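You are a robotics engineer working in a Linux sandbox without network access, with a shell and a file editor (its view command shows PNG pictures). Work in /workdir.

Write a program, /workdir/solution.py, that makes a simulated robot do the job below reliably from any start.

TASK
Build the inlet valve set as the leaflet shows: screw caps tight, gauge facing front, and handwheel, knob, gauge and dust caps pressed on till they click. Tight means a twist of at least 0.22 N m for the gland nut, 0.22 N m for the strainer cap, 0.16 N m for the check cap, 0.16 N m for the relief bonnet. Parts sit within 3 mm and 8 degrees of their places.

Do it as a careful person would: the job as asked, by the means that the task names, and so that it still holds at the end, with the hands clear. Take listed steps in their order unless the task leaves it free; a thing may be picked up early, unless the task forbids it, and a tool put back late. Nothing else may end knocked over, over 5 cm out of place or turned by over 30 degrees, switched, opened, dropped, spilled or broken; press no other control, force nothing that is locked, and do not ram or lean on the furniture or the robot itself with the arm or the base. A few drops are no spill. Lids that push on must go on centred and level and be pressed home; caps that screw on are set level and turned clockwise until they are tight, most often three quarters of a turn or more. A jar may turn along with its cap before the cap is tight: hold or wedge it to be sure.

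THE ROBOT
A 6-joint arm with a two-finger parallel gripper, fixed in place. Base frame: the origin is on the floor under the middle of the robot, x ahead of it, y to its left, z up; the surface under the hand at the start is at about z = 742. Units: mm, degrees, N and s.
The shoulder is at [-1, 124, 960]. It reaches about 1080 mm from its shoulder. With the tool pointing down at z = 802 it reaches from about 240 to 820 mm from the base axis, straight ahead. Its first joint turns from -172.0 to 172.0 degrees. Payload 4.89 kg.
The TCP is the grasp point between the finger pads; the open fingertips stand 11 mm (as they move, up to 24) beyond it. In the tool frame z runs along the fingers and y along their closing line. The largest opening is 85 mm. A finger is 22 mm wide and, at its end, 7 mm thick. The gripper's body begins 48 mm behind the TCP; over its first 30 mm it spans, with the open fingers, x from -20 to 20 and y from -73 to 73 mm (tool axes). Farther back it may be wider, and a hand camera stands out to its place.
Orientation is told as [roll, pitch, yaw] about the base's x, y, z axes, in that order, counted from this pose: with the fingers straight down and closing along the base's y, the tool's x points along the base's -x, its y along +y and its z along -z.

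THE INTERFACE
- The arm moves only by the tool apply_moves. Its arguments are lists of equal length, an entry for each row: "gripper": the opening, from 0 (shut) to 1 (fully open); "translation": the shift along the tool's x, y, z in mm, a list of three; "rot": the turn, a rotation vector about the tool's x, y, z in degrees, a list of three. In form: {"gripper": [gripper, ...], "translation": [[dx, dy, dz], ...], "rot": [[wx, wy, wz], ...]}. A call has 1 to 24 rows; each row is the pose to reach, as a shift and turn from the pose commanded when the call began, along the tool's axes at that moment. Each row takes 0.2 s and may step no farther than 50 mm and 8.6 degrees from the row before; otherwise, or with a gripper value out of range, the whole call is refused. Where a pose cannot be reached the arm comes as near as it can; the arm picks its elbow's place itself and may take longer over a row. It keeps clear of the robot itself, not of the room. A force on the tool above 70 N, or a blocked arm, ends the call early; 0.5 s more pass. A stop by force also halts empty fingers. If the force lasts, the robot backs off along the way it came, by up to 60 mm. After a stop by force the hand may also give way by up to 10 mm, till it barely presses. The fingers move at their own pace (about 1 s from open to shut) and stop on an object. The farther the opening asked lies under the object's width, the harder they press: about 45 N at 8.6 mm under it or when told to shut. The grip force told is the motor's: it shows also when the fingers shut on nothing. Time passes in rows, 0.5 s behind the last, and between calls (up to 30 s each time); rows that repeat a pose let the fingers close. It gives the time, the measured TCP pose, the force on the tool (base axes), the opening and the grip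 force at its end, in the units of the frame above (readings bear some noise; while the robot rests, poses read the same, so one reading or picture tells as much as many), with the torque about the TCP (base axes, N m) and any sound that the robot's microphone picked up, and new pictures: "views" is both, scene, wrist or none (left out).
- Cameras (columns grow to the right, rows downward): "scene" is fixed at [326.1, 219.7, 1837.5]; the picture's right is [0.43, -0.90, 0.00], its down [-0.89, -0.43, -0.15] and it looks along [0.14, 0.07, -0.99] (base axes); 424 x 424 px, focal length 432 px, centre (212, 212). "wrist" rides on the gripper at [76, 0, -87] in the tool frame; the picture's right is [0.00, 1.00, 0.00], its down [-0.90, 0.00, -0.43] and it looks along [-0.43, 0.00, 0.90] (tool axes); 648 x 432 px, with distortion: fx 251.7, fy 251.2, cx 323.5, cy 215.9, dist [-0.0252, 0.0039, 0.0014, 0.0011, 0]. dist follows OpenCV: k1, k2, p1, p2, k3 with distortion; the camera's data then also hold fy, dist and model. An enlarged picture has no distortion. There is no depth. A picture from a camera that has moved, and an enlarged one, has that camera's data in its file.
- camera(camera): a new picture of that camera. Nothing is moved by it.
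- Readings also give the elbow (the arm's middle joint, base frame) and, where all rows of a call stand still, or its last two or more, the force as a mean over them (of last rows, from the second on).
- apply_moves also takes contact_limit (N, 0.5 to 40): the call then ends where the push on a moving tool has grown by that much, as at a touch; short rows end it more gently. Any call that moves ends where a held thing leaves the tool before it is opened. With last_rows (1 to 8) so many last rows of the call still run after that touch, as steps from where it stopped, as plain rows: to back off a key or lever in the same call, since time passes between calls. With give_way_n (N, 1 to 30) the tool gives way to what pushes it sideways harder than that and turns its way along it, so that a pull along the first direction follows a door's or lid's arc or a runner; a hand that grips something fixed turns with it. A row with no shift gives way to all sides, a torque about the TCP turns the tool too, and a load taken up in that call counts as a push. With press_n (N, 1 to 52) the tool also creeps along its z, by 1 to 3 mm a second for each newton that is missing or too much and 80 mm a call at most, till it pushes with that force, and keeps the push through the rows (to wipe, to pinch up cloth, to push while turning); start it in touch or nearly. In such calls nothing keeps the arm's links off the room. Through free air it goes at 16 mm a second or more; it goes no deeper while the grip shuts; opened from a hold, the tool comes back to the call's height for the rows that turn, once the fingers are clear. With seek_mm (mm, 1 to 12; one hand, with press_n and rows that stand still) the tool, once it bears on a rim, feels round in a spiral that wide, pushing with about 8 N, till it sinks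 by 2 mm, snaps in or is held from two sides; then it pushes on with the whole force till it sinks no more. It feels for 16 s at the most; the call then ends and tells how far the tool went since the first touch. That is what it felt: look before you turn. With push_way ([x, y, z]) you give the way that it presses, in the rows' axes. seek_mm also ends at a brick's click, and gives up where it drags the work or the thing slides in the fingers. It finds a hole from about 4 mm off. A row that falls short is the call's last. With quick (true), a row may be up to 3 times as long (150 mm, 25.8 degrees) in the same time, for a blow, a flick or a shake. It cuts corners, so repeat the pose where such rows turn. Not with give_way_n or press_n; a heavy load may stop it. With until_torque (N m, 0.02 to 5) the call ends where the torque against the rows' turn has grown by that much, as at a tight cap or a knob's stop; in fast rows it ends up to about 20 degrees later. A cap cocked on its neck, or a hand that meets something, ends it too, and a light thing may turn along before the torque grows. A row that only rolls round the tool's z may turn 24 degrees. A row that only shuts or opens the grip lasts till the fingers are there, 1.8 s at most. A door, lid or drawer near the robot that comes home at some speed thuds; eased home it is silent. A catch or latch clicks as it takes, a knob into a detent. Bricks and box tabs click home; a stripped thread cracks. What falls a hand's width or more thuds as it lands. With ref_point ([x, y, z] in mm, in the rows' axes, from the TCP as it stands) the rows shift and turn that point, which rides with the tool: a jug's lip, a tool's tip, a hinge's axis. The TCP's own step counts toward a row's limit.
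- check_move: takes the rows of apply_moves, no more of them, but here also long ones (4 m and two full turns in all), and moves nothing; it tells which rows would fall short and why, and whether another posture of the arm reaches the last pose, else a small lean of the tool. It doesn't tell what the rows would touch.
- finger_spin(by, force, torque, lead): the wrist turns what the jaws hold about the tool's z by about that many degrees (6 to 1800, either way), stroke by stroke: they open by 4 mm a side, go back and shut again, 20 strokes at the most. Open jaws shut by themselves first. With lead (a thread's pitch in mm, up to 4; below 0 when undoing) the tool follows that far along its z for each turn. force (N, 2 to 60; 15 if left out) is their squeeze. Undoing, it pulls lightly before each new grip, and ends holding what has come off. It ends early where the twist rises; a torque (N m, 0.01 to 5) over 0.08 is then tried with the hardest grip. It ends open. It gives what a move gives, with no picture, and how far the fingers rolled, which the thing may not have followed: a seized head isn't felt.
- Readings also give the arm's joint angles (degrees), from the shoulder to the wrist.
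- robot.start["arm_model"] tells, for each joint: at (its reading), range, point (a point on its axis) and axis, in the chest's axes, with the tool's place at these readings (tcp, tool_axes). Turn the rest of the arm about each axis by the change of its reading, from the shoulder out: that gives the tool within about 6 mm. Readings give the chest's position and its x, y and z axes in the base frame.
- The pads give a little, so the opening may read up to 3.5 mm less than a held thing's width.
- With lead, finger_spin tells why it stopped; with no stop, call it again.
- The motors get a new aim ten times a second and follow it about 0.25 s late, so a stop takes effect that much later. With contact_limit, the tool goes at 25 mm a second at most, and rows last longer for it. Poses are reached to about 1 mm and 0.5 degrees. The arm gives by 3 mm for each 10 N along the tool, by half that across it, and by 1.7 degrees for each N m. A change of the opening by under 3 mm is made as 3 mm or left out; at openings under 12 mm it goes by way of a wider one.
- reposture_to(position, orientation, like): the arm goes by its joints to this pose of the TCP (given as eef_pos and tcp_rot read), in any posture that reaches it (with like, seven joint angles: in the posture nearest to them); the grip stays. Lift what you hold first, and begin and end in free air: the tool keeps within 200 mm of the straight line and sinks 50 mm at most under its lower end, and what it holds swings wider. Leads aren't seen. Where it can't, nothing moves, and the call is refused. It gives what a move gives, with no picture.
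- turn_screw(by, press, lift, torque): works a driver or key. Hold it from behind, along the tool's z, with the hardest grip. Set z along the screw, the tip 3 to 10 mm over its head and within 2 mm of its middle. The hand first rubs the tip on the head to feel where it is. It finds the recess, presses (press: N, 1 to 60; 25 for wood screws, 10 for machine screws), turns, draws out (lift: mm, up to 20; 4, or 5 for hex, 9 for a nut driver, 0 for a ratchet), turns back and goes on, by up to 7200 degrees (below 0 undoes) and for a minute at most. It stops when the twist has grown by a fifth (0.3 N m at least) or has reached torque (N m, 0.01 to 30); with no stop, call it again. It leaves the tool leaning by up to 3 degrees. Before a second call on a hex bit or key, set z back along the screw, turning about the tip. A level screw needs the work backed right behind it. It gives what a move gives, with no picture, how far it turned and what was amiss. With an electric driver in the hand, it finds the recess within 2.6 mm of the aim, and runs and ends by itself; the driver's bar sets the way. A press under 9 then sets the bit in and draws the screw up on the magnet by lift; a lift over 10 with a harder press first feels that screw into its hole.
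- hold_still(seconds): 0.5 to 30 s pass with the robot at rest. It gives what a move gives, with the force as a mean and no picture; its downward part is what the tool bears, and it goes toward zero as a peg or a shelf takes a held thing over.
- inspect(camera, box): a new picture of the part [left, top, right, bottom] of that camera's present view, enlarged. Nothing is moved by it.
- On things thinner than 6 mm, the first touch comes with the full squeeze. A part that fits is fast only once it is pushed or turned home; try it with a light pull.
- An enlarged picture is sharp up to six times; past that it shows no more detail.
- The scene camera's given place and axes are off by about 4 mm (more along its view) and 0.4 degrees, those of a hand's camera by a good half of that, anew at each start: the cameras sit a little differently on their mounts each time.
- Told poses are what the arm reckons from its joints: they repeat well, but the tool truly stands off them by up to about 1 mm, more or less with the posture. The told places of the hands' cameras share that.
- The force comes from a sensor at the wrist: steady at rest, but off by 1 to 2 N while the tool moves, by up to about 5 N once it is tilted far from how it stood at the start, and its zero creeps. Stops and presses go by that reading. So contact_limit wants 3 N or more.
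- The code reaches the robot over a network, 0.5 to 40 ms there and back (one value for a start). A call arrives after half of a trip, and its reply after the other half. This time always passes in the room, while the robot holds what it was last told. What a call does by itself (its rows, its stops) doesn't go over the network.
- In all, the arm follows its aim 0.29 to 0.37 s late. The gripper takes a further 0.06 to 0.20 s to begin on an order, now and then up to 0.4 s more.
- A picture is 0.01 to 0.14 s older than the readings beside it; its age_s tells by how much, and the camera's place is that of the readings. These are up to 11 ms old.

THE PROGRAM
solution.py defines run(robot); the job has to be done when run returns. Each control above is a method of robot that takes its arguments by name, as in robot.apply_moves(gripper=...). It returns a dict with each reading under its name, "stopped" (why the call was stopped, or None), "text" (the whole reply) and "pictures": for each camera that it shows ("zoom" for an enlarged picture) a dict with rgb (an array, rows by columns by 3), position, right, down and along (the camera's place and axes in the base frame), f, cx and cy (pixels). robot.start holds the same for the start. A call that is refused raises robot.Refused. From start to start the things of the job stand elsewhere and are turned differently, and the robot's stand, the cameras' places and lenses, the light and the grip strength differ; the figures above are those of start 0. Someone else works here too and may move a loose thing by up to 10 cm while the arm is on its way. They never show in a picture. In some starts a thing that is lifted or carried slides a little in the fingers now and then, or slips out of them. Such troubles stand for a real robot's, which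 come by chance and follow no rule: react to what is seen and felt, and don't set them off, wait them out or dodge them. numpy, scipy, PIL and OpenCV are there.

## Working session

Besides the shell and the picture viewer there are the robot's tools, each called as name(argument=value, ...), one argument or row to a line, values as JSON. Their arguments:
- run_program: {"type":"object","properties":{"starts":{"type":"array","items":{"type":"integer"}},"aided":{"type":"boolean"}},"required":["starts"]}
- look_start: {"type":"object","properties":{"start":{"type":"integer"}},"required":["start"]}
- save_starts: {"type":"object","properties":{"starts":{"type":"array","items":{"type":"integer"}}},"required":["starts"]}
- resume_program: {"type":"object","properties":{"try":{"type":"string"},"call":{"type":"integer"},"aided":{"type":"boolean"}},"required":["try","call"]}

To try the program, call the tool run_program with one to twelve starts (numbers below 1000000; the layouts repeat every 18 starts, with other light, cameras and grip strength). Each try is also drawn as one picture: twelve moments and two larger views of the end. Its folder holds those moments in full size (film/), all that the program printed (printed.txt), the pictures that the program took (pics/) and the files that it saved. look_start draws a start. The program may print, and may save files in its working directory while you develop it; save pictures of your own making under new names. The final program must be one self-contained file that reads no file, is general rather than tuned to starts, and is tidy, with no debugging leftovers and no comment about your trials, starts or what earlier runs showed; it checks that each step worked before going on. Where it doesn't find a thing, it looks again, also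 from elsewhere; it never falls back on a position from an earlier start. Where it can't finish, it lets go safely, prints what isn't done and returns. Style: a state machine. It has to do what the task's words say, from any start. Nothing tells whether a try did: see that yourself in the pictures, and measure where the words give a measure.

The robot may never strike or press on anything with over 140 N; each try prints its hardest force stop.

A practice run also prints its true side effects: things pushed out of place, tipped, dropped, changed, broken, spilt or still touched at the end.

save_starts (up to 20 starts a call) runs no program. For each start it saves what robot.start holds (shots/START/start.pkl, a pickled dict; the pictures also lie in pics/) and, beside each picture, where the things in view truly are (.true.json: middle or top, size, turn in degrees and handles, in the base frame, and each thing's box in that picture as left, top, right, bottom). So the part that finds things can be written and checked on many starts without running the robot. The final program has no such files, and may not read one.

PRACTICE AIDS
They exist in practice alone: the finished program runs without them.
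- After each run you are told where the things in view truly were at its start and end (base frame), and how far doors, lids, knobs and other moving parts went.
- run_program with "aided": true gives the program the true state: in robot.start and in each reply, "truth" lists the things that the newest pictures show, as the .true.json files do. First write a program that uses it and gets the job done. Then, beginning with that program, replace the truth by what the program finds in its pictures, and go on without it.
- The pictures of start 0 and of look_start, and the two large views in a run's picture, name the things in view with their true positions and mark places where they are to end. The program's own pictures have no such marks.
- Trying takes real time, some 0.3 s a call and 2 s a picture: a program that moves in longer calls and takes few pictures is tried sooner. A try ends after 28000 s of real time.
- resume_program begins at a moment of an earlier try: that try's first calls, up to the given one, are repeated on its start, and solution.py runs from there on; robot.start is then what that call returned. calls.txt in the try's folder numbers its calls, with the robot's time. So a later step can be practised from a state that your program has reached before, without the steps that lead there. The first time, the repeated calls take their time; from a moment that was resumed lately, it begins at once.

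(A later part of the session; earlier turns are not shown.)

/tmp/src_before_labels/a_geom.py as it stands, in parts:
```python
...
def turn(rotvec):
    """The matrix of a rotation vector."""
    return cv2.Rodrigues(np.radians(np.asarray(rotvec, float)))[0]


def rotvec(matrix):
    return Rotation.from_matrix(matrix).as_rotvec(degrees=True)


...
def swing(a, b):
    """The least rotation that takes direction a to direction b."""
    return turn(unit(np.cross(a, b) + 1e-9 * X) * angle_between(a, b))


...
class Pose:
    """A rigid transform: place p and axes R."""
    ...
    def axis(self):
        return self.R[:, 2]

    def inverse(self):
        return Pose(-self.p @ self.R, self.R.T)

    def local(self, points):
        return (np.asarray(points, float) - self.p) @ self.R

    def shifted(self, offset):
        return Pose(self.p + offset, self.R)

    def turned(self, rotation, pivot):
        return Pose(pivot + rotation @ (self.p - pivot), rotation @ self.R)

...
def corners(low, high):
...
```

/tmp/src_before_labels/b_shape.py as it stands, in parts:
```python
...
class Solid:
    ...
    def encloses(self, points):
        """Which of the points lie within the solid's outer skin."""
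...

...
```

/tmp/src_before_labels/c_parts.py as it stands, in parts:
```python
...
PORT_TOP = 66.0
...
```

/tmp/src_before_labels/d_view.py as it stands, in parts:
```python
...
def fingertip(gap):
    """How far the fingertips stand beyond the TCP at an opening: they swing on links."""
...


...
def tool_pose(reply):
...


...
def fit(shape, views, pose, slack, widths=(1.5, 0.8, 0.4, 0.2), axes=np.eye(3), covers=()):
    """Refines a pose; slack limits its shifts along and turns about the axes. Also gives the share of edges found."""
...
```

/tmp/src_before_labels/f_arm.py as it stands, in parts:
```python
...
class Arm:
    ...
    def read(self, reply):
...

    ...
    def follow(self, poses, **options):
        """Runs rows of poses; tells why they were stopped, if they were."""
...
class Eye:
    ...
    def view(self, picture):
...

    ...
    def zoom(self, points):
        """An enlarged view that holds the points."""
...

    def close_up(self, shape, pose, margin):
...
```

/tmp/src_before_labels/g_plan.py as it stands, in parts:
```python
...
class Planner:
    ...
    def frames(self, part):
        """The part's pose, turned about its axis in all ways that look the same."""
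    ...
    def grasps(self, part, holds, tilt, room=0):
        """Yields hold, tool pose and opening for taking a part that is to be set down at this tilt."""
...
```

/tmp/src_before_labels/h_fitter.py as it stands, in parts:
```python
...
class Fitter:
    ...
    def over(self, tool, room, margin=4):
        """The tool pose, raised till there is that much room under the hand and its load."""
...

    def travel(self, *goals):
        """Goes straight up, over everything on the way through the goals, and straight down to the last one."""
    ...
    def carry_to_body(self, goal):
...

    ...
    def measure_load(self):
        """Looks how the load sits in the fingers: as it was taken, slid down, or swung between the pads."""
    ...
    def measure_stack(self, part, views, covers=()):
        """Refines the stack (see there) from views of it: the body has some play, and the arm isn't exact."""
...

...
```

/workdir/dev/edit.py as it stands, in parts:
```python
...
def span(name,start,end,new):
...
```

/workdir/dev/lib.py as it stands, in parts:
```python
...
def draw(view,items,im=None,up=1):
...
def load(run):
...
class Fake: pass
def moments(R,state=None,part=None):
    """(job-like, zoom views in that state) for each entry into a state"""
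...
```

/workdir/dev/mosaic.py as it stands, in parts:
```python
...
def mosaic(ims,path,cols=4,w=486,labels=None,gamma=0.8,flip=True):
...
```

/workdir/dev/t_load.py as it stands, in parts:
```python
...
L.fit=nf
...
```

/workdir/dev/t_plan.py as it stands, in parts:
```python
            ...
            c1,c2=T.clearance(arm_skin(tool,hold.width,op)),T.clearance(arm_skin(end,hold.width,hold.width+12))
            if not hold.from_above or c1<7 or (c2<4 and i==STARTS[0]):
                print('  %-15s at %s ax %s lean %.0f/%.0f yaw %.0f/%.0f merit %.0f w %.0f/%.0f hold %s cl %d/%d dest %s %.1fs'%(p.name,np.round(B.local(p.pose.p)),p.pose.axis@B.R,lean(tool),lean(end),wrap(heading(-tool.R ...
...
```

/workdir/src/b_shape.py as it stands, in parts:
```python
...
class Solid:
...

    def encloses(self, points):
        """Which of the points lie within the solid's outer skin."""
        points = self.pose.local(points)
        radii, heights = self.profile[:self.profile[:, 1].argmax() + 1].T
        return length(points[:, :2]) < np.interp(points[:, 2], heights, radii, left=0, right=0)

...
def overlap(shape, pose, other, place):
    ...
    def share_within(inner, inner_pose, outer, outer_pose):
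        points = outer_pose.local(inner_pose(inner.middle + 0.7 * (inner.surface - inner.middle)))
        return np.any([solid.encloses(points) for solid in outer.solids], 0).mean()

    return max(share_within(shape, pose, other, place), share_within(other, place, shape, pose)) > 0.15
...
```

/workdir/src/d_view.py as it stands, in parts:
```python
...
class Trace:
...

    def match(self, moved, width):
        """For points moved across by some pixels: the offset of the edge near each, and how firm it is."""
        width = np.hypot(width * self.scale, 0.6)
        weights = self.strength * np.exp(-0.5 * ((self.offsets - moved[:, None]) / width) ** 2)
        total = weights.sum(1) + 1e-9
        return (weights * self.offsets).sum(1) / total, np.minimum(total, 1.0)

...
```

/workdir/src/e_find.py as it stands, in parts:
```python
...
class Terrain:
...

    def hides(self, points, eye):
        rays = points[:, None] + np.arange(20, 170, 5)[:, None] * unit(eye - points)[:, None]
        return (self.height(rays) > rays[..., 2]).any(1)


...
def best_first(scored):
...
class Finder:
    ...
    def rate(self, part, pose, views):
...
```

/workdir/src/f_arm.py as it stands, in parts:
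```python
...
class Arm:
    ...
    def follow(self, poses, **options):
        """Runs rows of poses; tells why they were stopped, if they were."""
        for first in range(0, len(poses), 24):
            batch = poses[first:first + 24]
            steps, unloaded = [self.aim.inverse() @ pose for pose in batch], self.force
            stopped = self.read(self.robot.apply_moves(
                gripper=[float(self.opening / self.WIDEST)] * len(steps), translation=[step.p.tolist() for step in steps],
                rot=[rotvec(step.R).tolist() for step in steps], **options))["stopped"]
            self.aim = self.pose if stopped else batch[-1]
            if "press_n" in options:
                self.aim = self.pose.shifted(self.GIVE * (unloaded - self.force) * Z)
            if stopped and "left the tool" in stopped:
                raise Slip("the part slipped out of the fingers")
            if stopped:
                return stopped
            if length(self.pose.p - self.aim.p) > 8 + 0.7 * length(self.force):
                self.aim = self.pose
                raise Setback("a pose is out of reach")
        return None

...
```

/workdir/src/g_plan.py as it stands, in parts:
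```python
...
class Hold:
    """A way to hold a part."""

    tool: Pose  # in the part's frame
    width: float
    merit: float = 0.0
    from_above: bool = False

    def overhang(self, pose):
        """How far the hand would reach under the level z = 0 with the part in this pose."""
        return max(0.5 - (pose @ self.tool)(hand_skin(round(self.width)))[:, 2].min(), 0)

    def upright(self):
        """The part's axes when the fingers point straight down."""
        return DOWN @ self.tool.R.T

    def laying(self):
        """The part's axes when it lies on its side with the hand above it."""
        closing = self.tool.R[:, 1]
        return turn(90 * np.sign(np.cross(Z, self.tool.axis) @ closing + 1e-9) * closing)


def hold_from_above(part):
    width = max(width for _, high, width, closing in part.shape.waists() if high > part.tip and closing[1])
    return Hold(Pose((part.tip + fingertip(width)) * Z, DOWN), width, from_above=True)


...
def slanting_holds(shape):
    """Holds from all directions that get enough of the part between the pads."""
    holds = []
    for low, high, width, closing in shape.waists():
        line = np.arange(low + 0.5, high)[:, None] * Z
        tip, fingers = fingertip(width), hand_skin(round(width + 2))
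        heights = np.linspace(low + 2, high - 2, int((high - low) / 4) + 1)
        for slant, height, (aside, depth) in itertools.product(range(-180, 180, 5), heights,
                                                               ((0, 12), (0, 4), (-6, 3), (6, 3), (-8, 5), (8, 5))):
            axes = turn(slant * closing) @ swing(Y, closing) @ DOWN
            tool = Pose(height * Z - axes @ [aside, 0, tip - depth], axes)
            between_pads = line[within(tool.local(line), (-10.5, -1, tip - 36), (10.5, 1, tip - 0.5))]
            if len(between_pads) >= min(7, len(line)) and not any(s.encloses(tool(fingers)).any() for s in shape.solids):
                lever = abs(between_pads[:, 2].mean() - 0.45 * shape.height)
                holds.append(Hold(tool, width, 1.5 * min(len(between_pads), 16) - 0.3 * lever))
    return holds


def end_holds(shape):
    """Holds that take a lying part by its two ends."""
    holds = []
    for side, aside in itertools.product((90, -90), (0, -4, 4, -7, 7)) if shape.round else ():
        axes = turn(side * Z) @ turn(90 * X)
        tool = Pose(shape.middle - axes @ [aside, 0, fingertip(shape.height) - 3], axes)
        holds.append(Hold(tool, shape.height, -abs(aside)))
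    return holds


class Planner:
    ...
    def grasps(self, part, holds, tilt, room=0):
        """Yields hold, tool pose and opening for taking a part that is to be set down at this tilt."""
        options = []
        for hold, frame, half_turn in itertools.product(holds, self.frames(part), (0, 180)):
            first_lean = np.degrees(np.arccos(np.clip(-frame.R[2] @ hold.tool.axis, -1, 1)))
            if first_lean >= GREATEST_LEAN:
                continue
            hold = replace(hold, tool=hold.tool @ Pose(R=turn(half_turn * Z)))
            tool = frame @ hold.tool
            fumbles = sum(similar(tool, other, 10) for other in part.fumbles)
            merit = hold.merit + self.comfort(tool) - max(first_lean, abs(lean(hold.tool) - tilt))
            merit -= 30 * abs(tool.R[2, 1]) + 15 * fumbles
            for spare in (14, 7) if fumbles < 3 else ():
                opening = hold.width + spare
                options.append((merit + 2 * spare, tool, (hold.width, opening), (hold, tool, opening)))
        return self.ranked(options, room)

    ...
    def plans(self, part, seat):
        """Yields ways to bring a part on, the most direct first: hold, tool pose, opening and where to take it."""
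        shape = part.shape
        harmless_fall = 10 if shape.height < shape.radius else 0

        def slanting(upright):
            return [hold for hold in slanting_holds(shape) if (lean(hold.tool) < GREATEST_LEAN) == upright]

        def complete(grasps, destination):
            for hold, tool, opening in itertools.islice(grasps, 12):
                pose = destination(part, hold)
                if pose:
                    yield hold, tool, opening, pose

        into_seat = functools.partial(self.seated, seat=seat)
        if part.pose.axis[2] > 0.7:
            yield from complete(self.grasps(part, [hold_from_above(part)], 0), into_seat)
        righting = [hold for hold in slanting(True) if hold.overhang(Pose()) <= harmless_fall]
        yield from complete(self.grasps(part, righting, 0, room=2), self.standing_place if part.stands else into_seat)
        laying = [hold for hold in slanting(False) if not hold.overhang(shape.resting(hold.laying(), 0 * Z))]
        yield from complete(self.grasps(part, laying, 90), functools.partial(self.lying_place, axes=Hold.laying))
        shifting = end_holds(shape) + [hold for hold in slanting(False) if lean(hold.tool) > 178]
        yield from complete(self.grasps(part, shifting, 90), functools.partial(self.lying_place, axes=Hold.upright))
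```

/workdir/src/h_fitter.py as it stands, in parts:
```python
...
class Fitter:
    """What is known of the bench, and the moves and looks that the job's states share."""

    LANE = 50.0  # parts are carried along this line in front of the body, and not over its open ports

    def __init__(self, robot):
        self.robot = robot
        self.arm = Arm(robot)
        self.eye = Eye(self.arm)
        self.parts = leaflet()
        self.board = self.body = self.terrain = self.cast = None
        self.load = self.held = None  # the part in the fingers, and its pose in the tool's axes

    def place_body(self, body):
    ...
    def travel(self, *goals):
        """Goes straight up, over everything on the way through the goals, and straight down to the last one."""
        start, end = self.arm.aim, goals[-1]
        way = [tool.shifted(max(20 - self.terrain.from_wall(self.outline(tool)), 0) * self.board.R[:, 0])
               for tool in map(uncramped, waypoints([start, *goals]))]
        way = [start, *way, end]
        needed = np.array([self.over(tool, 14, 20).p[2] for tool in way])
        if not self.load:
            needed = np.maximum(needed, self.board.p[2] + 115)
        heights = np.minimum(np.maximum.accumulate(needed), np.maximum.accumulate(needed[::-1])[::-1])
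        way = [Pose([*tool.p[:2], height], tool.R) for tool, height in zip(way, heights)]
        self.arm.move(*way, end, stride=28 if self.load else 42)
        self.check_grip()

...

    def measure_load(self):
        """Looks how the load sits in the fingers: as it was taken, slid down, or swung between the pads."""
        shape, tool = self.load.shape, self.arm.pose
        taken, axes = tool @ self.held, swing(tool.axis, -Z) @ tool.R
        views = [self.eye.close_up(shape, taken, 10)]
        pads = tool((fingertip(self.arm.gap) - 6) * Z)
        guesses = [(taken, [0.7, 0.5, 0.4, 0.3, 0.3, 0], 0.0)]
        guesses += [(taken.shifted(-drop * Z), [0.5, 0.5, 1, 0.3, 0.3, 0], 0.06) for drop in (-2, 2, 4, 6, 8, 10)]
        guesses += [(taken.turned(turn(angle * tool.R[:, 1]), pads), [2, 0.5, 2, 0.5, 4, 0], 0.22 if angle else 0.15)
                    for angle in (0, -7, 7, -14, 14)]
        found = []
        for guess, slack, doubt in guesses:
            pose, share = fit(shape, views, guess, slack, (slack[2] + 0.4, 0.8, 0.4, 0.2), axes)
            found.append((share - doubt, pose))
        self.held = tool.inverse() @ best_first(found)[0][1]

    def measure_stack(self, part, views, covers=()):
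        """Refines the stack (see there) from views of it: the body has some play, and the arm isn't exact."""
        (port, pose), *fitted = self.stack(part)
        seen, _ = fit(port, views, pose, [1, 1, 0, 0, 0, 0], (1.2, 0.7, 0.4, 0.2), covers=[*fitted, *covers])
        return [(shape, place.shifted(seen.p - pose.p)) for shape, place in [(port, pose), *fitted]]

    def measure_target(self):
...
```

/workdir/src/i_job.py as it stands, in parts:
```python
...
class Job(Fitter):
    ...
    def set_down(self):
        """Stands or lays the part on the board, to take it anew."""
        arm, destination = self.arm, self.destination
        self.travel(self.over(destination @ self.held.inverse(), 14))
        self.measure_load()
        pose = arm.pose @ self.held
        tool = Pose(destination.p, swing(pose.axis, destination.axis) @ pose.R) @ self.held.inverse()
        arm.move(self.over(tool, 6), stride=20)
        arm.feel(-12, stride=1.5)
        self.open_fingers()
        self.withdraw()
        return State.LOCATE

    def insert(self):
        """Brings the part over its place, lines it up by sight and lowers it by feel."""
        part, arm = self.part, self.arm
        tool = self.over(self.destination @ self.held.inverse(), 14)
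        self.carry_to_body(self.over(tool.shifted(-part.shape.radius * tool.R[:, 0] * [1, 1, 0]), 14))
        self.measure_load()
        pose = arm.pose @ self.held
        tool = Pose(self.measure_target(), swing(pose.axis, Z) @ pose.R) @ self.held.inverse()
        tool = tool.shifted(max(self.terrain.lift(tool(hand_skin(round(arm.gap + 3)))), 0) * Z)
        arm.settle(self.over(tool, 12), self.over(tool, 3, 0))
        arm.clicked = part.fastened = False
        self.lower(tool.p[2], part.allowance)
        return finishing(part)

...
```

```bash
cd /workdir && pkill -f t_mc.py; ./py dev/t_mc.py 1 6 > /tmp/mc_before.txt 2>&1 &
cd /workdir; sleep 5; cat > /tmp/e.py <<'E'
from dev.edit import *
sub('g_','''def hold_from_above(part):''','''def both_ways(holds):
    """Each of the holds with the camera on one side and on the other."""
    return [replace(hold, tool=hold.tool @ Pose(R=turn(angle * Z))) for hold in holds for angle in (0, 180)]


def hold_from_above(part):''',
'''0.3 * lever))
    return holds
''','''0.3 * lever))
    return both_ways(holds)
''',
'''-abs(aside)))
    return holds
''','''-abs(aside)))
    return both_ways(holds)
''',
'''        for hold, frame, half_turn in itertools.product(holds, self.frames(part), (0, 180)):''',
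'''        for hold, frame in itertools.product(holds, self.frames(part)):''',
'''            hold = replace(hold, tool=hold.tool @ Pose(R=turn(half_turn * Z)))
''','',
'self.grasps(part, [hold_from_above(part)], 0)','self.grasps(part, both_ways([hold_from_above(part)]), 0)',
'''    merit: float = 0.0
    from_above: bool = False
''','''    merit: float = 0.0
''', ', width, from_above=True)',', width)')
span('h_','    def measure_load(self):','    def measure_stack(','''    def measure_load(self):
        """Looks how the load sits in the fingers: as last seen, slid down, or swung between the pads."""
        shape, tool = self.load.shape, self.arm.pose
        taken, axes = tool @ self.held, swing(tool.axis, -Z) @ tool.R
        views = [self.eye.close_up(shape, taken.shifted(-4 * Z), 12)]
        pads = tool((fingertip(self.arm.gap) - 6) * Z)

        def rated(guess, slack, doubt):
            pose, share = fit(shape, views, guess, slack, (slack[2] + 0.4, 0.8, 0.4, 0.2), axes)
            return share - doubt, pose

        furthest = min(taken(shape.skin)[:, 2].max() - pads[2] + 6, 25)
        found = [rated(taken, [0.7, 0.5, 0.4, 0.3, 0.3, 0], 0)]
        found += [rated(taken.shifted(-drop * Z), [0.5, 0.5, 1, 0.3, 0.3, 0], 0.06 + 0.003 * drop)
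                  for drop in np.arange(-2, furthest, 2)]
        slid = best_first(found)[0][1]
        for angle in (0, -7, 7, -14, 14):
            swung = slid.turned(turn(angle * tool.R[:, 1]), pads)
            found.append(rated(swung, [2, 0.5, 2, 0.5, 4, 0], 0.22 if angle else 0.15))
        self.held = tool.inverse() @ best_first(found)[0][1]

''')
E
./py /tmp/e.py; grep -n from_above src/* dev/*.py | grep -v hold_from; sed -i 's/not hold.from_above/lean(hold.tool)>0.01/' dev/t_plan.py; ./py dev/t_load.py 014 018 019 021 2>&1 | cut -c1-200 | grep -v "pressure gauge"
```

```text
dev/t_plan.py:18:            if not hold.from_above or c1<7 or (c2<4 and i==STARTS[0]):
start11 INS check spring 310 true [-1.  -0.1  0. ] seen [-0.2 -0.2  0. ] rot 1.4 24 26 25 20 15 14 13 12 12 16 40 26 25 28 17
start13 INS seat bush 66 true [-1.4  0.8 -1. ] seen [-0.5  0.3 -0.1] rot 0.1 59 56 59 59 15 14 61 60 61 25 31
start13 INS test knob 834 true [-0.4  0.2  4.2] seen [0.3 0.1 4.7] rot 0.0 15 25 55 71 73 71 66 41 16 18 78 77 78 38 76
start15 INS strainer basket 91 true [-1.6 -0.5 -0.6] seen [-0.8 -0.2 -0.1] rot 0.2 77 67 73 34 29 25 26 27 83 59 83 43 34
start15 INS filter seal 388 true [-1.1 -0.5 -1.8] seen [-0.8  0.1 -0.2] rot 0.0 46 36 46 28 54 53 33 36 38
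start15 INS check spring 437 true [-0.6 -0.3 -0.6] seen [-0.3  0.2  1.6] rot 1.2 22 15 29 32 18 20 17 16 12 16 43 28 27 23 19
start15 INS relief spring 460 true [-0.1 -0.5 -2. ] seen [-0.7 -0.2 -0.1] rot 0.0 47 48 47 35 32 33 32 26 27 28 24 50 46 48 44 34
start2 INS strainer basket 138 true [-0.2  0.1 -3.3] seen [-0.4 -0.1 -2.8] rot 0.8 25 74 72 26 23 19 25 24 24 85 52 51 34 28
start2 INS check poppet 163 true [-0.   0.1  2.7] seen [0.3 0.1 2.7] rot 0.0 42 8 57 62 59 49 32 32 32 63 62 17 21 20
start2 INS blue dust cap 582 true [nan nan nan] seen [ 0.4  0.1 -1.4] rot 0.0 48 65 61 53 16 13 10 8 8 66 54 66 43 49
start4 INS strainer cap 388 true [-0.2 -0.3 -0.4] seen [-0.8  0.2 -0.5] rot 3.0 44 39 42 32 27 19 20 20 20 61 62 61 46 28
start5 INS check spring 260 true [-1.3 -0.   1.1] seen [-0.  -0.  -0.9] rot 2.6 17 23 17 16 14 14 12 10 10 9 36 35 19 27 14
start5 INS test knob 496 true [-0.6 -0.2  1.9] seen [-0.2 -0.   0. ] rot 0.1 68 66 67 67 63 12 18 20 18 8 70 71 70 47 69
start0 INS strainer basket 103 true [-8.  -0.7 -2.6] seen [-0.1 -0.2 -2.2] rot 0.0 22 29 22 21 20 21 24 23 24 33 27 26 30 26
start0 INS check spring 314 true [-0.5  0.1 -1. ] seen [-0.1  0.  -0. ] rot 2.0 21 14 22 14 19 12 10 12 12 10 42 30 19 16 16
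start6 INS check spring 304 true [nan nan nan] seen [ 0.2 -0.   4.4] rot 0.0 1 5 6 5 14 10 12 8 5 4 19 9 19 9 12
start7 INS relief spring 466 true [ 0.5 -0.9 12. ] seen [ 0.4  0.1 10.8] rot 0.0 15 17 15 20 22 27 37 45 45 38 34 47 48 39 38 32
start9 INS filter seal 266 true [-0.3  0.2  1. ] seen [ 0.2  0.5 -1.3] rot 0.0 33 43 35 39 46 37 45 30 26
start10 INS check spring 594 true [-0.2 -0.3  0.3] seen [-0.4 -0.   1.3] rot 0.0 29 20 31 36 18 20 12 14 12 15 40 25 22 27 22
start14 INS relief piston 222 true [-0.7 -0.4 -1.2] seen [ 0.3  0.  -1.6] rot 0.0 52 66 61 42 25 33 33 19 16 16 14 16 17 66 66 66 14 23
start14 SET check spring 404 true [ 1.8 -0.7  0. ] seen [-0.1  0.2  9.6] rot 0.0 40 29 40 40 67 63 69 76 38 39 41 42 42 62 55 62 52 42
start14 SET red dust cap 982 true [nan nan nan] seen [-0.9 -0.1 -0.3] rot 1.9 32 42 42 32 29 21 18 11 74 36 38 29 33
start3 INS strainer basket 87 true [-1.5 -0.3 -0. ] seen [-0.8  0.2  0.4] rot 1.5 55 48 54 34 31 24 25 22 24 82 50 53 38 33
start3 INS check spring 294 true [-0.9  0.9 -0.4] seen [-0.1  0.2  0.2] rot 1.3 27 17 26 16 21 15 12 11 10 12 42 29 27 26 22
start7 INS seat bush 66 true [-0.8 -0.7  1.5] seen [ 0.1 -0.2  0.1] rot 0.1 57 55 57 57 53 11 60 59 59 37 31
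start7 INS strainer basket 87 true [-0.1 -0.3  1.8] seen [-0.3  0.2  1.4] rot 0.2 67 69 75 76 74 29 27 21 81 46 81 34 31
start7 INS tap spindle 208 true [-1.2 -0.4  2.3] seen [0.1 0.2 0.2] rot 0.2 56 50 59 61 31 23 24 30 28 16 16 15 12 62 62 62 30 23
start7 INS gland nut 427 true [-0.2 -0.7  1.9] seen [0.2 0.3 0.2] rot 0.1 63 63 64 63 61 58 11 10 9 10 11 63 64 63 49 62
start108 INS check spring 338 true [nan nan nan] seen [-0.   0.3 -1. ] rot 2.2 20 26 21 20 19 16 12 11 9 12 40 31 19 32 24
start115 INS check spring 240 true [nan nan nan] seen [-0.5 -0.2  0.1] rot 1.2 23 28 23 19 19 22 18 17 15 20 42 35 27 23 24
start118 INS tap spindle 160 true [nan nan nan] seen [ 0.4 -0.1  8.9] rot 0.2 25 30 24 21 25 28 58 56 52 32 32 29 42 38 63 39 41 34 41
start118 INS relief spring 276 true [nan nan nan] seen [-0.2 -0.   1.5] rot 0.0 41 31 46 48 35 36 38 31 33 30 29 49 40 49 42 37
start118 INS relief bonnet 431 true [nan nan nan] seen [ 0.7  0.2 14.1] rot 0.0 17 20 19 19 19 19 18 20 32 31 31 22 23 22 23 34 35 31 34 26
start118 INS relief bonnet 443 true [nan nan nan] seen [ 1.2 -0.  13.3] rot 0.2 24 27 23 22 21 21 23 28 49 45 44 35 29 26 25 55 50 54 31 28
start118 INS relief bonnet 456 true [nan nan nan] seen [ 2.4 -0.3 12.1] rot 0.5 25 27 25 22 21 21 21 25 47 45 43 32 32 25 25 54 33 53 32 30
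start118 INS relief bonnet 471 true [nan nan nan] seen [ 2.4  0.2 11.7] rot 0.5 26 27 26 26 24 24 23 26 45 44 32 35 33 27 25 57 33 53 32 32
start124 INS check spring 293 true [nan nan nan] seen [-0.1  0.1 -0.1] rot 1.9 24 27 25 15 26 17 18 12 11 14 49 37 26 19 19
start124 SET relief spring 387 true [nan nan nan] seen [ 0.1 -0.  -2. ] rot 0.1 57 68 66 58 38 20 23 17 34 35 28 33 29 27 25 66 53 61 59 59
start124 INS gland nut 467 true [nan nan nan] seen [ 0.5 -0.1  5.2] rot 0.2 23 22 24 66 66 65 63 55 16 11 11 68 69 69 50 68
start124 INS handwheel 604 true [nan nan nan] seen [-0.4  0.  -2.5] rot 0.0 40 58 58 30 17 15 12 7 8 58 51 59 49 58
```

```bash
cd /workdir && ./tr 018_start0 "== PICK strainer basket" "== NEXT_STEP strainer basket" 170 | grep -v -E "presence|fit measure_load" | head -40; cat > dev/t_x.py <<'E'
from dev.lib import *
ims=[]
for run,n in (('018_start0',103),('021_start118',431),('021_start118',456),('021_start118',160),('018_start7',466),('019_start14',404)):
    R=Run(run)
    for j in moments(R):
        if j.ns and j.ns[0]==n:
            r=R.by[n][3]; j.arm=Fake(); j.arm.pose=tool_pose(r); j.arm.gap=r['finger_gap']; j.eye=Fake(); v=R.view(n,j.mount); j.eye.close_up=lambda *a:v
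            t=time.time(); j.measure_load(); print(time.time()-t); ims.append(draw(v,[(j.part.shape,v.tool@j.held)]))
mosaic(ims,'/tmp/v/x.png',3,500)
E
./py dev/t_x.py
```

```text
== PICK strainer basket #79 t=127 23.1 -93.3 -0. ax 0. 0. 90.
 # 80 23.3 -93.9 70.1 34.0 F 0.3 -0.1 0.0 gap 35.2 0.1 
 fit pick 81 d 0.22 0.25 -0.11 rot 0. 0. 0. 0.68
 mark 1.84
 # 82 23.7 -92.4 63.0 34.0 F -0.1 0.4 -0.2 gap 35.2 0.1 
 # 83 23.4 -93.6 62.9 34.0 F 0.3 0.5 -0.1 gap 35.2 0.1 
 # 84 cl5 23.2 -93.4 46.0 34.0 F -0.2 -0.1 0.0 gap 35.2 0.1 
 # 85 23.2 -93.4 46.1 34.0 F 0.1 0.4 0.1 gap 20.5 32.6 
 # 86 cl12 23.3 -93.4 56.1 34.0 F 0.5 0.4 -1.0 gap 20.5 32.8 
== INSERT strainer basket #86 t=138 
 # 87 -66.7 9.9 125.8 34.0 F 0.2 -0.2 -0.6 gap 20.5 33.0 
 # 88 -66.6 9.8 125.8 34.0 F 0.0 -0.2 -0.1 gap 28.5 0.1 
 # 89 -66.6 9.8 125.8 34.0 F 0.2 0.0 -0.3 gap 11.2 0.1 
strainer basket INSERT: EXP dropped at site
== RECOVER strainer basket #89 t=146 
 # 90 hold_ seconds: 2 -66.6 9.8 125.8 34.0 F 0.1 -0.2 -0.4 gap 11.2 0.1 
 # 91 -66.9 10.6 130.9 34.0 F -0.1 -0.2 0.1 gap 11.2 0.1 
== VERIFY strainer basket #91 t=150 
 # 92 -58.4 50.4 147.7 104.0 F 0.1 0.1 -0.7 gap 11.2 0.0 
 # 94 -92.0 -43.7 148.0 104.0 F 0.0 0.1 0.0 gap 11.2 0.0 
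 fit measure_stack 93 95 d 0.44 0.05 0.0 rot 0. 0. 0. 0.62
== PICK strainer basket #95 t=155 -63.7 0.2 65.1 ax-0.2 7.1 82.9
 # 96 -63.7 6.1 137.6 36.1 F 0.0 0.0 0.0 gap 34.5 0.0 
 fit pick 97 d -0.69 -0.16 0.01 rot 0. 0. 0. 0.24
 mark 1.01
 # 98 -65.0 5.7 130.3 36.1 F 0.6 0.1 -0.1 gap 34.5 0.2 
 # 99 cl5 -65.2 5.6 110.4 36.1 F 0.6 0.4 0.4 gap 34.5 0.1 
 # 100 -65.2 5.6 110.5 36.1 F 0.2 0.1 0.6 gap 19.5 33.8 
 # 101 cl12 -64.9 5.6 120.4 36.1 F 0.6 0.2 -0.1 gap 19.5 34.1 
== INSERT strainer basket #101 t=166 
 # 102 -66.1 10.1 125.4 34.0 F 0.2 0.7 -0.7 gap 19.5 34.5 
 fit measure_stack 104 d 0.26 -0.05 0.0 rot 0. 0. 0. 0.58
 # 105 -65.4 -0.1 112.7 34.0 F 0.4 0.6 -0.4 gap 19.5 34.6 
 # 106 cl5 -65.3 -0.2 109.9 34.0 F 0.3 0.1 -0.2 gap 19.5 34.1 TOUCH
 # 107 cl8 -65.6 -0.2 109.8 34.0 F 0.1 0.3 -0.4 gap 19.5 33.9 TOUCH
 # 108 press_n: 12 seek_mm: 4 -65.2 -6.3 90.8 33.5 F 0.3 0.2 0.2 gap 18.8 27.1 stopped: stopped in row 6: it sank and bears again or is held from two sides; the commanded
== RELEASE strainer basket #108 t=188 
 # 109 -65.3 -6.2 90.8 33.5 F 0.6 0.1 -0.3 gap 31.2 0.2 
 # 110 -65.3 -6.2 119.8 33.5 F 0.7 0.5 -0.5 gap 31.2 0.1 
== VERIFY strainer basket #110 t=191 -65.1 -6.3 47.3 ax 0. 0.2 89.8
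0.21032404899597168
0.6077873706817627
0.5892355442047119
0.267902135848999
0.2598605155944824
0.1979358196258545
```

View /tmp/v/x.png

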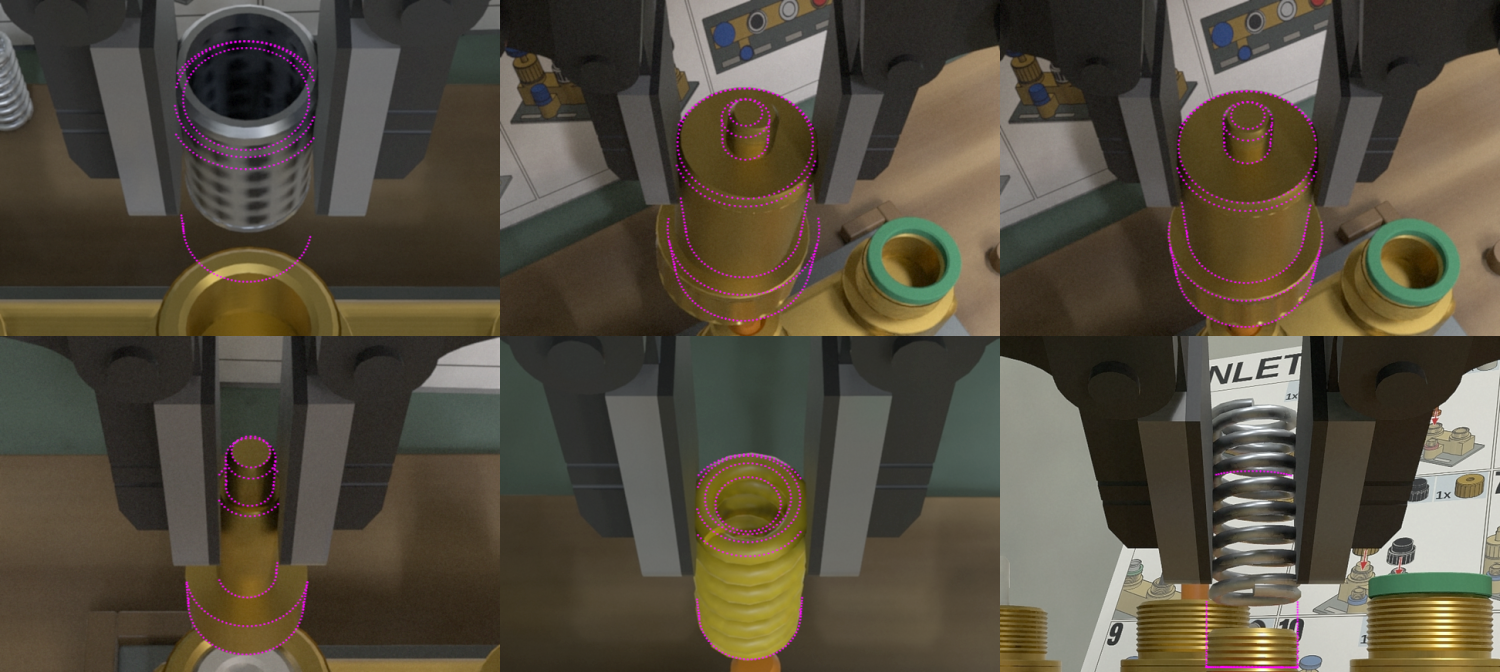

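```bash
cd /workdir && cat > /tmp/e.py <<'E'
from dev.edit import *
sub('h_','''        for angle in (0, -7, 7, -14, 14):
            swung = slid.turned(turn(angle * tool.R[:, 1]), pads)
            found.append(rated(swung, [2, 0.5, 2, 0.5, 4, 0], 0.22 if angle else 0.15))
''','''        found.append(rated(slid, [2, 0.5, 2, 0.5, 4, 0], 0.15))
        found += [rated(slid.turned(turn(side * axes @ tilt), pads), [2, 1, 2, 1.5, 4, 0], 0.22)
                  for tilt in (4 * X, 7 * Y, 14 * Y) for side in (-1, 1)]
''',
'''    LANE = 50.0  # parts are carried along this line in front of the body, and not over its open ports
''','''    LANE = 50.0  # parts are carried along this line in front of the body, and not over its open ports
    HEADROOM = 22.0  # the room under a carried part, which may slide down in the fingers
''',
'self.over(tool, 14, 20).p[2]','self.over(tool, self.HEADROOM if self.load else 14, 20).p[2]')
sub('i_','''        tool = self.over(self.destination @ self.held.inverse(), 14)
        self.carry_to_body(self.over(tool.shifted(-part.shape.radius * tool.R[:, 0] * [1, 1, 0]), 14))
''','''        tool = self.over(self.destination @ self.held.inverse(), self.HEADROOM)
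        self.carry_to_body(self.over(tool.shifted(-part.shape.radius * tool.R[:, 0] * [1, 1, 0]), self.HEADROOM))
''','self.travel(self.over(destination @ self.held.inverse(), 14))','self.travel(self.over(destination @ self.held.inverse(), self.HEADROOM))')
E
./py /tmp/e.py; ./py dev/t_load.py 014 018 019 021 2>&1 | grep -v "pressure gauge" | awk '{for(i=1;i<=NF;i++) if($i=="rot" && $(i+1)>1) print}' | cut -c1-200; cat /tmp/mc_before.txt | cut -c1-200;  ./py dev/t_mc.py 1 6 > /tmp/mc_after.txt 2>&1 &
```

```text
start11 INS check spring 310 true [-1.  -0.1  0. ] seen [-0.2 -0.2  0. ] rot 1.4 24 26 25 20 15 14 13 12 12 16 40 27 24 26 26 26 18
start15 INS check spring 437 true [-0.6 -0.3 -0.6] seen [-0.3  0.2  1.6] rot 1.2 22 15 29 32 18 20 17 16 12 16 43 30 25 28 29 24 20
start4 INS strainer cap 388 true [-0.2 -0.3 -0.4] seen [-0.8  0.2 -0.5] rot 3.0 44 39 42 32 27 19 20 20 20 61 56 47 61 61 46 28
start5 INS check spring 260 true [-1.3 -0.   1.1] seen [-0.  -0.  -0.9] rot 2.6 17 23 17 16 14 14 12 10 10 9 36 23 21 37 20 27 16
start0 INS check spring 314 true [-0.5  0.1 -1. ] seen [-0.1  0.  -0. ] rot 2.0 21 14 22 14 19 12 10 12 12 10 42 24 27 30 20 16 16
start14 SET red dust cap 982 true [nan nan nan] seen [-0.9 -0.1 -0.3] rot 1.9 32 42 42 32 29 21 18 11 74 34 38 38 38 29 32
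start3 INS strainer basket 87 true [-1.5 -0.3 -0. ] seen [-0.8  0.2  0.4] rot 1.5 55 48 54 34 31 24 25 22 24 82 60 64 51 53 38 32
start3 INS check spring 294 true [-0.9  0.9 -0.4] seen [-0.1  0.2  0.2] rot 1.3 27 17 26 16 21 15 12 11 10 12 42 26 27 30 26 26 22
start108 INS check spring 338 true [nan nan nan] seen [-0.   0.3 -1. ] rot 2.2 20 26 21 20 19 16 12 11 9 12 40 21 25 33 18 32 25
start115 INS check spring 240 true [nan nan nan] seen [-0.5 -0.2  0.1] rot 1.2 23 28 23 19 19 22 18 17 15 20 42 29 22 25 26 22 25
start118 INS relief bonnet 431 true [nan nan nan] seen [ 2.   1.5 12.9] rot 5.4 17 20 19 19 19 19 18 20 32 31 31 22 23 22 23 34 55 32 34 30 34 27
start124 INS check spring 293 true [nan nan nan] seen [-0.1  0.1 -0.1] rot 1.9 24 27 25 15 26 17 18 12 11 14 49 32 25 38 26 25 20
seat bush  0: i i | 90: ui ui lui lui ui lui 
strainer basket  0: i i | 90: ui ui ui lui ui ui | 180: lui lui lui lui lui lui 
check poppet  0: i i | 106: lui lui lui lui ui lui | 90: ui ui ui ui ui ui | 180: lui lui lui lui lui lui 
relief piston  0: i i | 99: lui lui lui ui lui ui | 180: lui lui lui lui lui lui 
tap spindle  0: i i | 103: i i i i i i | 90: i i li li i i | 180: li li li li li li 
filter seal  0: i i | 90: ui ui ui ui ui ui 
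gauge seal  0: i i | 90: ui ui ui ui ui ui 
check spring  0: i i | 90: ui ui ui lui ui ui 
relief spring  0: i i | 90: lui ui ui lui ui ui 
spring collar  0: i i | 90: ui ui lui ui ui lui 
gland nut  0: i i | 90: ui ui ui ui ui ui | 180: lui lui lui lui lui lui 
strainer cap  0: i i | 111: lui lui ui ui ui ui | 90: ui ui ui ui ui ui | 180: lui lui lui lui lui lui 
check cap  0: i i | 110: lui ui ui ui ui ui | 90: ui ui ui ui ui ui | 180: lui lui lui lui lui lui 
relief bonnet  0: i i | 98: ui ui ui ui ui ui | 90: ui ui ui ui ui ui | 180: lui lui lui lui lui lui 
handwheel  0: i i | 87: ui ui ui ui ui ui | 180: lui lui lui lui lui lui 
test knob  0: i i | 113: lui ui ui ui lui lui | 88: ui ui ui ui ui ui | 180: lui lui lui lui lui lui 
```

```bash
cd /workdir && awk 'length>120{print FILENAME":"FNR": "$0}' src/*.py; python3 -m pyflakes --version 2>&1 | head -1; ls runs/021_start118/film | head -20
```

```text
src/e_find.py:282:         return best_first([(self.rate(part, level, views), level), (self.rate(part, leaning, views) - doubt, leaning)])[0]
src/f_arm.py:119:                 gripper=[float(self.opening / self.WIDEST)] * len(steps), translation=[step.p.tolist() for step in steps],
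src/f_arm.py:154:             stopped = self.follow([start.shifted(height * Z) for height in [*leg, leg[-1], leg[-1]]], contact_limit=limit)
src/g_plan.py:81:             if len(between_pads) >= min(7, len(line)) and not any(s.encloses(tool(fingers)).any() for s in shape.solids):
src/i_job.py:56:         stations = [(0, 0, 150, 160), (-100, 0, 75, 62), (0, -85, 75, 45), (0, 0, 65, 45), (0, 85, 75, 45), (100, 0, 75, 62)]
src/i_job.py:59:             views.append(eye.zoom(self.body(corners((x - half, -70 if x else -45, PORT_TOP), (x + half, 30, PORT_TOP)))))
python3.13: No module named pyflakes
00_0s.png
01_37s.png
02_105s.png
03_151s.png
04_209s.png
05_292s.png
06_364s.png
07_505s.png
08_862s.png
09_1077s.png
10_1283s.png
11_1470s.png
```

View /workdir/runs/021_start118/film.png

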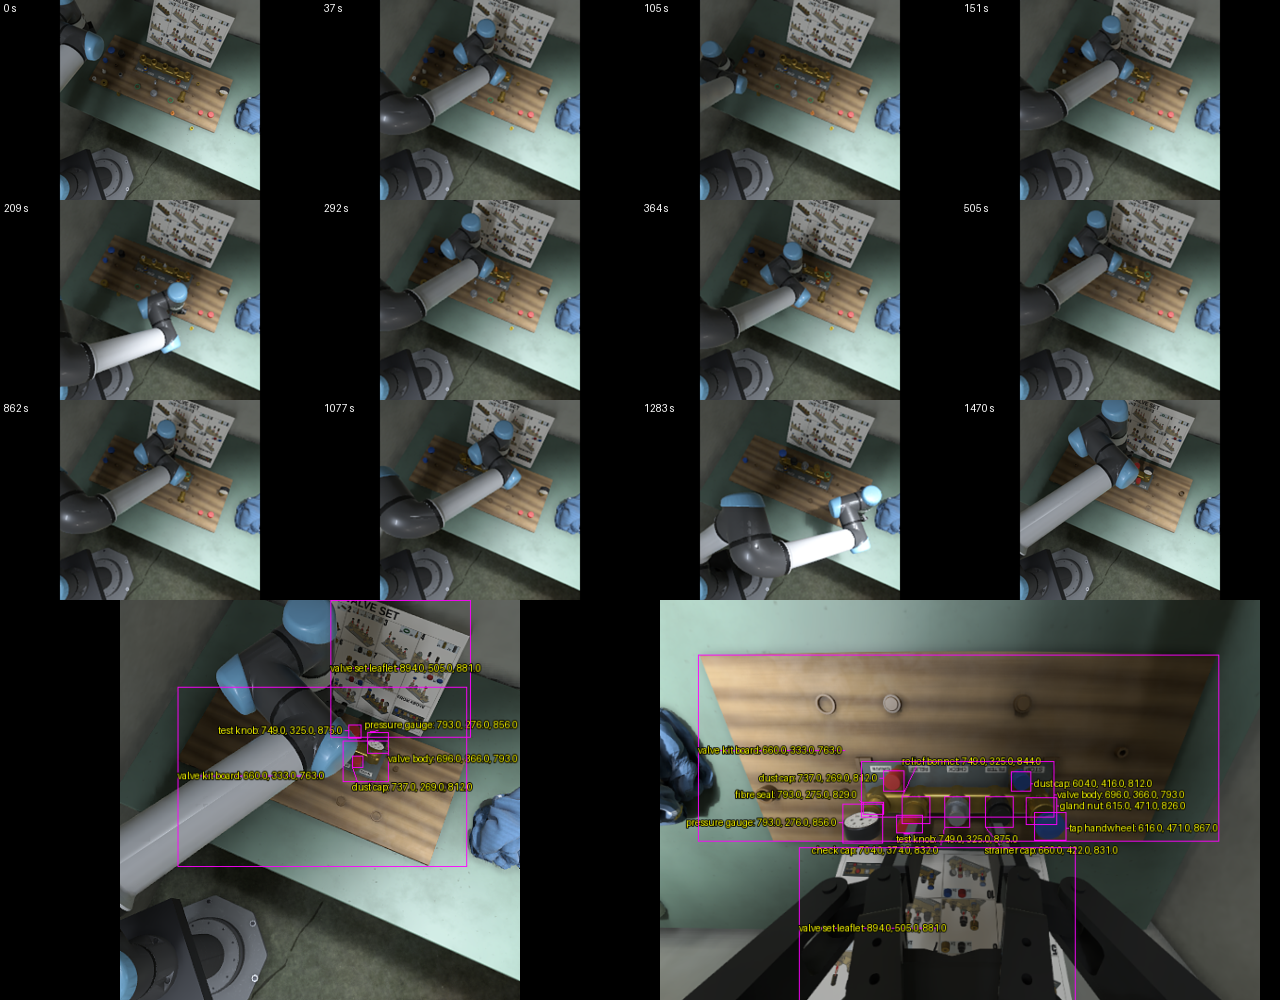

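```bash
cd /workdir && cat > /tmp/e.py <<'E'
from dev.edit import *
sub('e_','''        return best_first([(self.rate(part, level, views), level), (self.rate(part, leaning, views) - doubt, leaning)])[0]
''','''        rated = [(self.rate(part, level, views), level), (self.rate(part, leaning, views) - doubt, leaning)]
        return best_first(rated)[0]
''')
sub('f_','''            stopped = self.read(self.robot.apply_moves(
                gripper=[float(self.opening / self.WIDEST)] * len(steps), translation=[step.p.tolist() for step in steps],
                rot=[rotvec(step.R).tolist() for step in steps], **options))["stopped"]
''','''            reply = self.robot.apply_moves(gripper=[float(self.opening / self.WIDEST)] * len(steps),
                                           translation=[step.p.tolist() for step in steps],
                                           rot=[rotvec(step.R).tolist() for step in steps], **options)
            stopped = self.read(reply)["stopped"]
''','''            stopped = self.follow([start.shifted(height * Z) for height in [*leg, leg[-1], leg[-1]]], contact_limit=limit)
            if stopped:
''','''            rows = [start.shifted(height * Z) for height in [*leg, leg[-1], leg[-1]]]
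            if stopped := self.follow(rows, contact_limit=limit):
''')
sub('g_','''            if len(between_pads) >= min(7, len(line)) and not any(s.encloses(tool(fingers)).any() for s in shape.solids):
''','''            if len(between_pads) >= min(7, len(line)) and not shape.encloses(tool(fingers)).any():
''')
sub('b_','''    def hides(self, points, eye):
        return np.any(''','''    def encloses(self, points):
        return np.any([solid.encloses(points) for solid in self.solids], 0)

    def hides(self, points, eye):
        return np.any(''','''        points = outer_pose.local(inner_pose(inner.middle + 0.7 * (inner.surface - inner.middle)))
        return np.any([solid.encloses(points) for solid in outer.solids], 0).mean()
''','''        points = inner_pose(inner.middle + 0.7 * (inner.surface - inner.middle))
        return outer.encloses(outer_pose.local(points)).mean()
''')
sub('i_','''        stations = [(0, 0, 150, 160), (-100, 0, 75, 62), (0, -85, 75, 45), (0, 0, 65, 45), (0, 85, 75, 45), (100, 0, 75, 62)]
        for x, yaw, height, half in stations:
''','''        for x, yaw, height, half in ((0, 0, 150, 160), (-100, 0, 75, 62), (0, -85, 75, 45),
                                     (0, 0, 65, 45), (0, 85, 75, 45), (100, 0, 75, 62)):
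''','''            views.append(eye.zoom(self.body(corners((x - half, -70 if x else -45, PORT_TOP), (x + half, 30, PORT_TOP)))))
''','''            box = corners((x - half, -70 if x else -45, PORT_TOP), (x + half, 30, PORT_TOP))
            views.append(eye.zoom(self.body(box)))
''')
E
./py /tmp/e.py; while pgrep -f t_mc.py >/dev/null; do sleep 10; done; diff /tmp/mc_before.txt /tmp/mc_after.txt; ls -t pics | head -30 | tr '\n' ' '
```

```text
1,2c1,2
< seat bush  0: i i | 90: ui ui lui lui ui lui 
< strainer basket  0: i i | 90: ui ui ui lui ui ui | 180: lui lui lui lui lui lui 
---
> seat bush  0: i i | 90: ui lui lui lui ui lui 
> strainer basket  0: i i | 90: ui ui lui lui ui ui | 180: lui lui lui lui lui lui 
4,5c4,5
< relief piston  0: i i | 99: lui lui lui ui lui ui | 180: lui lui lui lui lui lui 
< tap spindle  0: i i | 103: i i i i i i | 90: i i li li i i | 180: li li li li li li 
---
> relief piston  0: i i | 99: lui lui lui lui lui ui | 180: lui lui lui lui lui lui 
> tap spindle  0: i i | 103: li i i li i i | 90: i i li li i i | 180: li li li li li li 
7c7
< gauge seal  0: i i | 90: ui ui ui ui ui ui 
---
> gauge seal  0: i i | 90: ui ui ui ui lui ui 
12,13c12,13
< strainer cap  0: i i | 111: lui lui ui ui ui ui | 90: ui ui ui ui ui ui | 180: lui lui lui lui lui lui 
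< check cap  0: i i | 110: lui ui ui ui ui ui | 90: ui ui ui ui ui ui | 180: lui lui lui lui lui lui 
---
> strainer cap  0: i i | 111: lui lui ui ui ui lui | 90: ui ui lui ui ui ui | 180: lui lui lui lui lui lui 
> check cap  0: i i | 110: lui ui ui ui ui ui | 90: ui ui ui ui lui ui | 180: lui lui lui lui lui lui 
m.png 
```

```bash
cd /workdir && cat > dev/t_slips.py <<'E'
from dev.lib import *
import os
for run in sorted(os.path.basename(d) for a in sys.argv[1:] for d in glob.glob('/workdir/runs/'+a+'*')):
    R=Run(run); M=list(moments(R))
    for l in R.log:
        if l[1]=='apply_moves' and 'left the tool' in str(l[3].get('stopped')):
            j=[m for m in M if m.n<l[0]][-1]; P=[m for m in M if m.n>l[0] and m.state=='PICK']; t0=R.by[j.n][3]['time']
            print(run,j.state,j.part.name,'after %.1fs at'%(l[3]['time']-t0),np.round(j.body.local(l[3]['eef_pos'])),'found',P and (np.round(j.body.local(P[0].part.pose.p)),round(P[0].part.pose.axis[2],1)),'surveys',P and sum(m.state=='SURVEY' for m in M if l[0]<m.n<P[0].n))
E
./py dev/t_slips.py 014 018 019 021 | sed 's/np.float64//g; s/array//g'; ./build
```

```text
014_start13 INSERT check cap after 1.9s at [ -0. -65.  93.] found (([  -1., -109.,   -0.]), (1.0)) surveys 1
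014_start2 INSERT seat bush after 4.3s at [-193. -126.   76.] found (([-226., -138.,    0.]), (1.0)) surveys 1
018_start7 RELEASE filter seal after 30.6s at [-66.  -1. 118.] found (([ 100., -155.,    9.]), (1.0)) surveys 0
019_start10 SET_DOWN check poppet after 3.8s at [-102. -117.   54.] found (([-102.,  -88.,   13.]), (-0.3)) surveys 1
019_start10 RELEASE filter seal after 31.5s at [-65.  -1. 118.] found (([ 100., -155.,    8.]), (1.0)) surveys 0
019_start10 INSERT gland nut after 2.0s at [-165. -129.   48.] found (([-204., -167.,   -0.]), (1.0)) surveys 1
019_start16 RELEASE filter seal after 30.8s at [-65.   1. 116.] found (([ 100., -155.,    8.]), (1.0)) surveys 0
021_start111 INSERT tap spindle after 3.4s at [-136. -178.   49.] found (([-238., -177.,   15.]), (-0.2)) surveys 1
021_start111 INSERT check cap after 2.3s at [ -0. -55. 115.] found (([-23., -62.,   4.]), (1.0)) surveys 1
021_start124 INSERT relief spring after 3.7s at [ 60. -87.  76.] found (([ 113., -128.,    7.]), (0.0)) surveys 1
```

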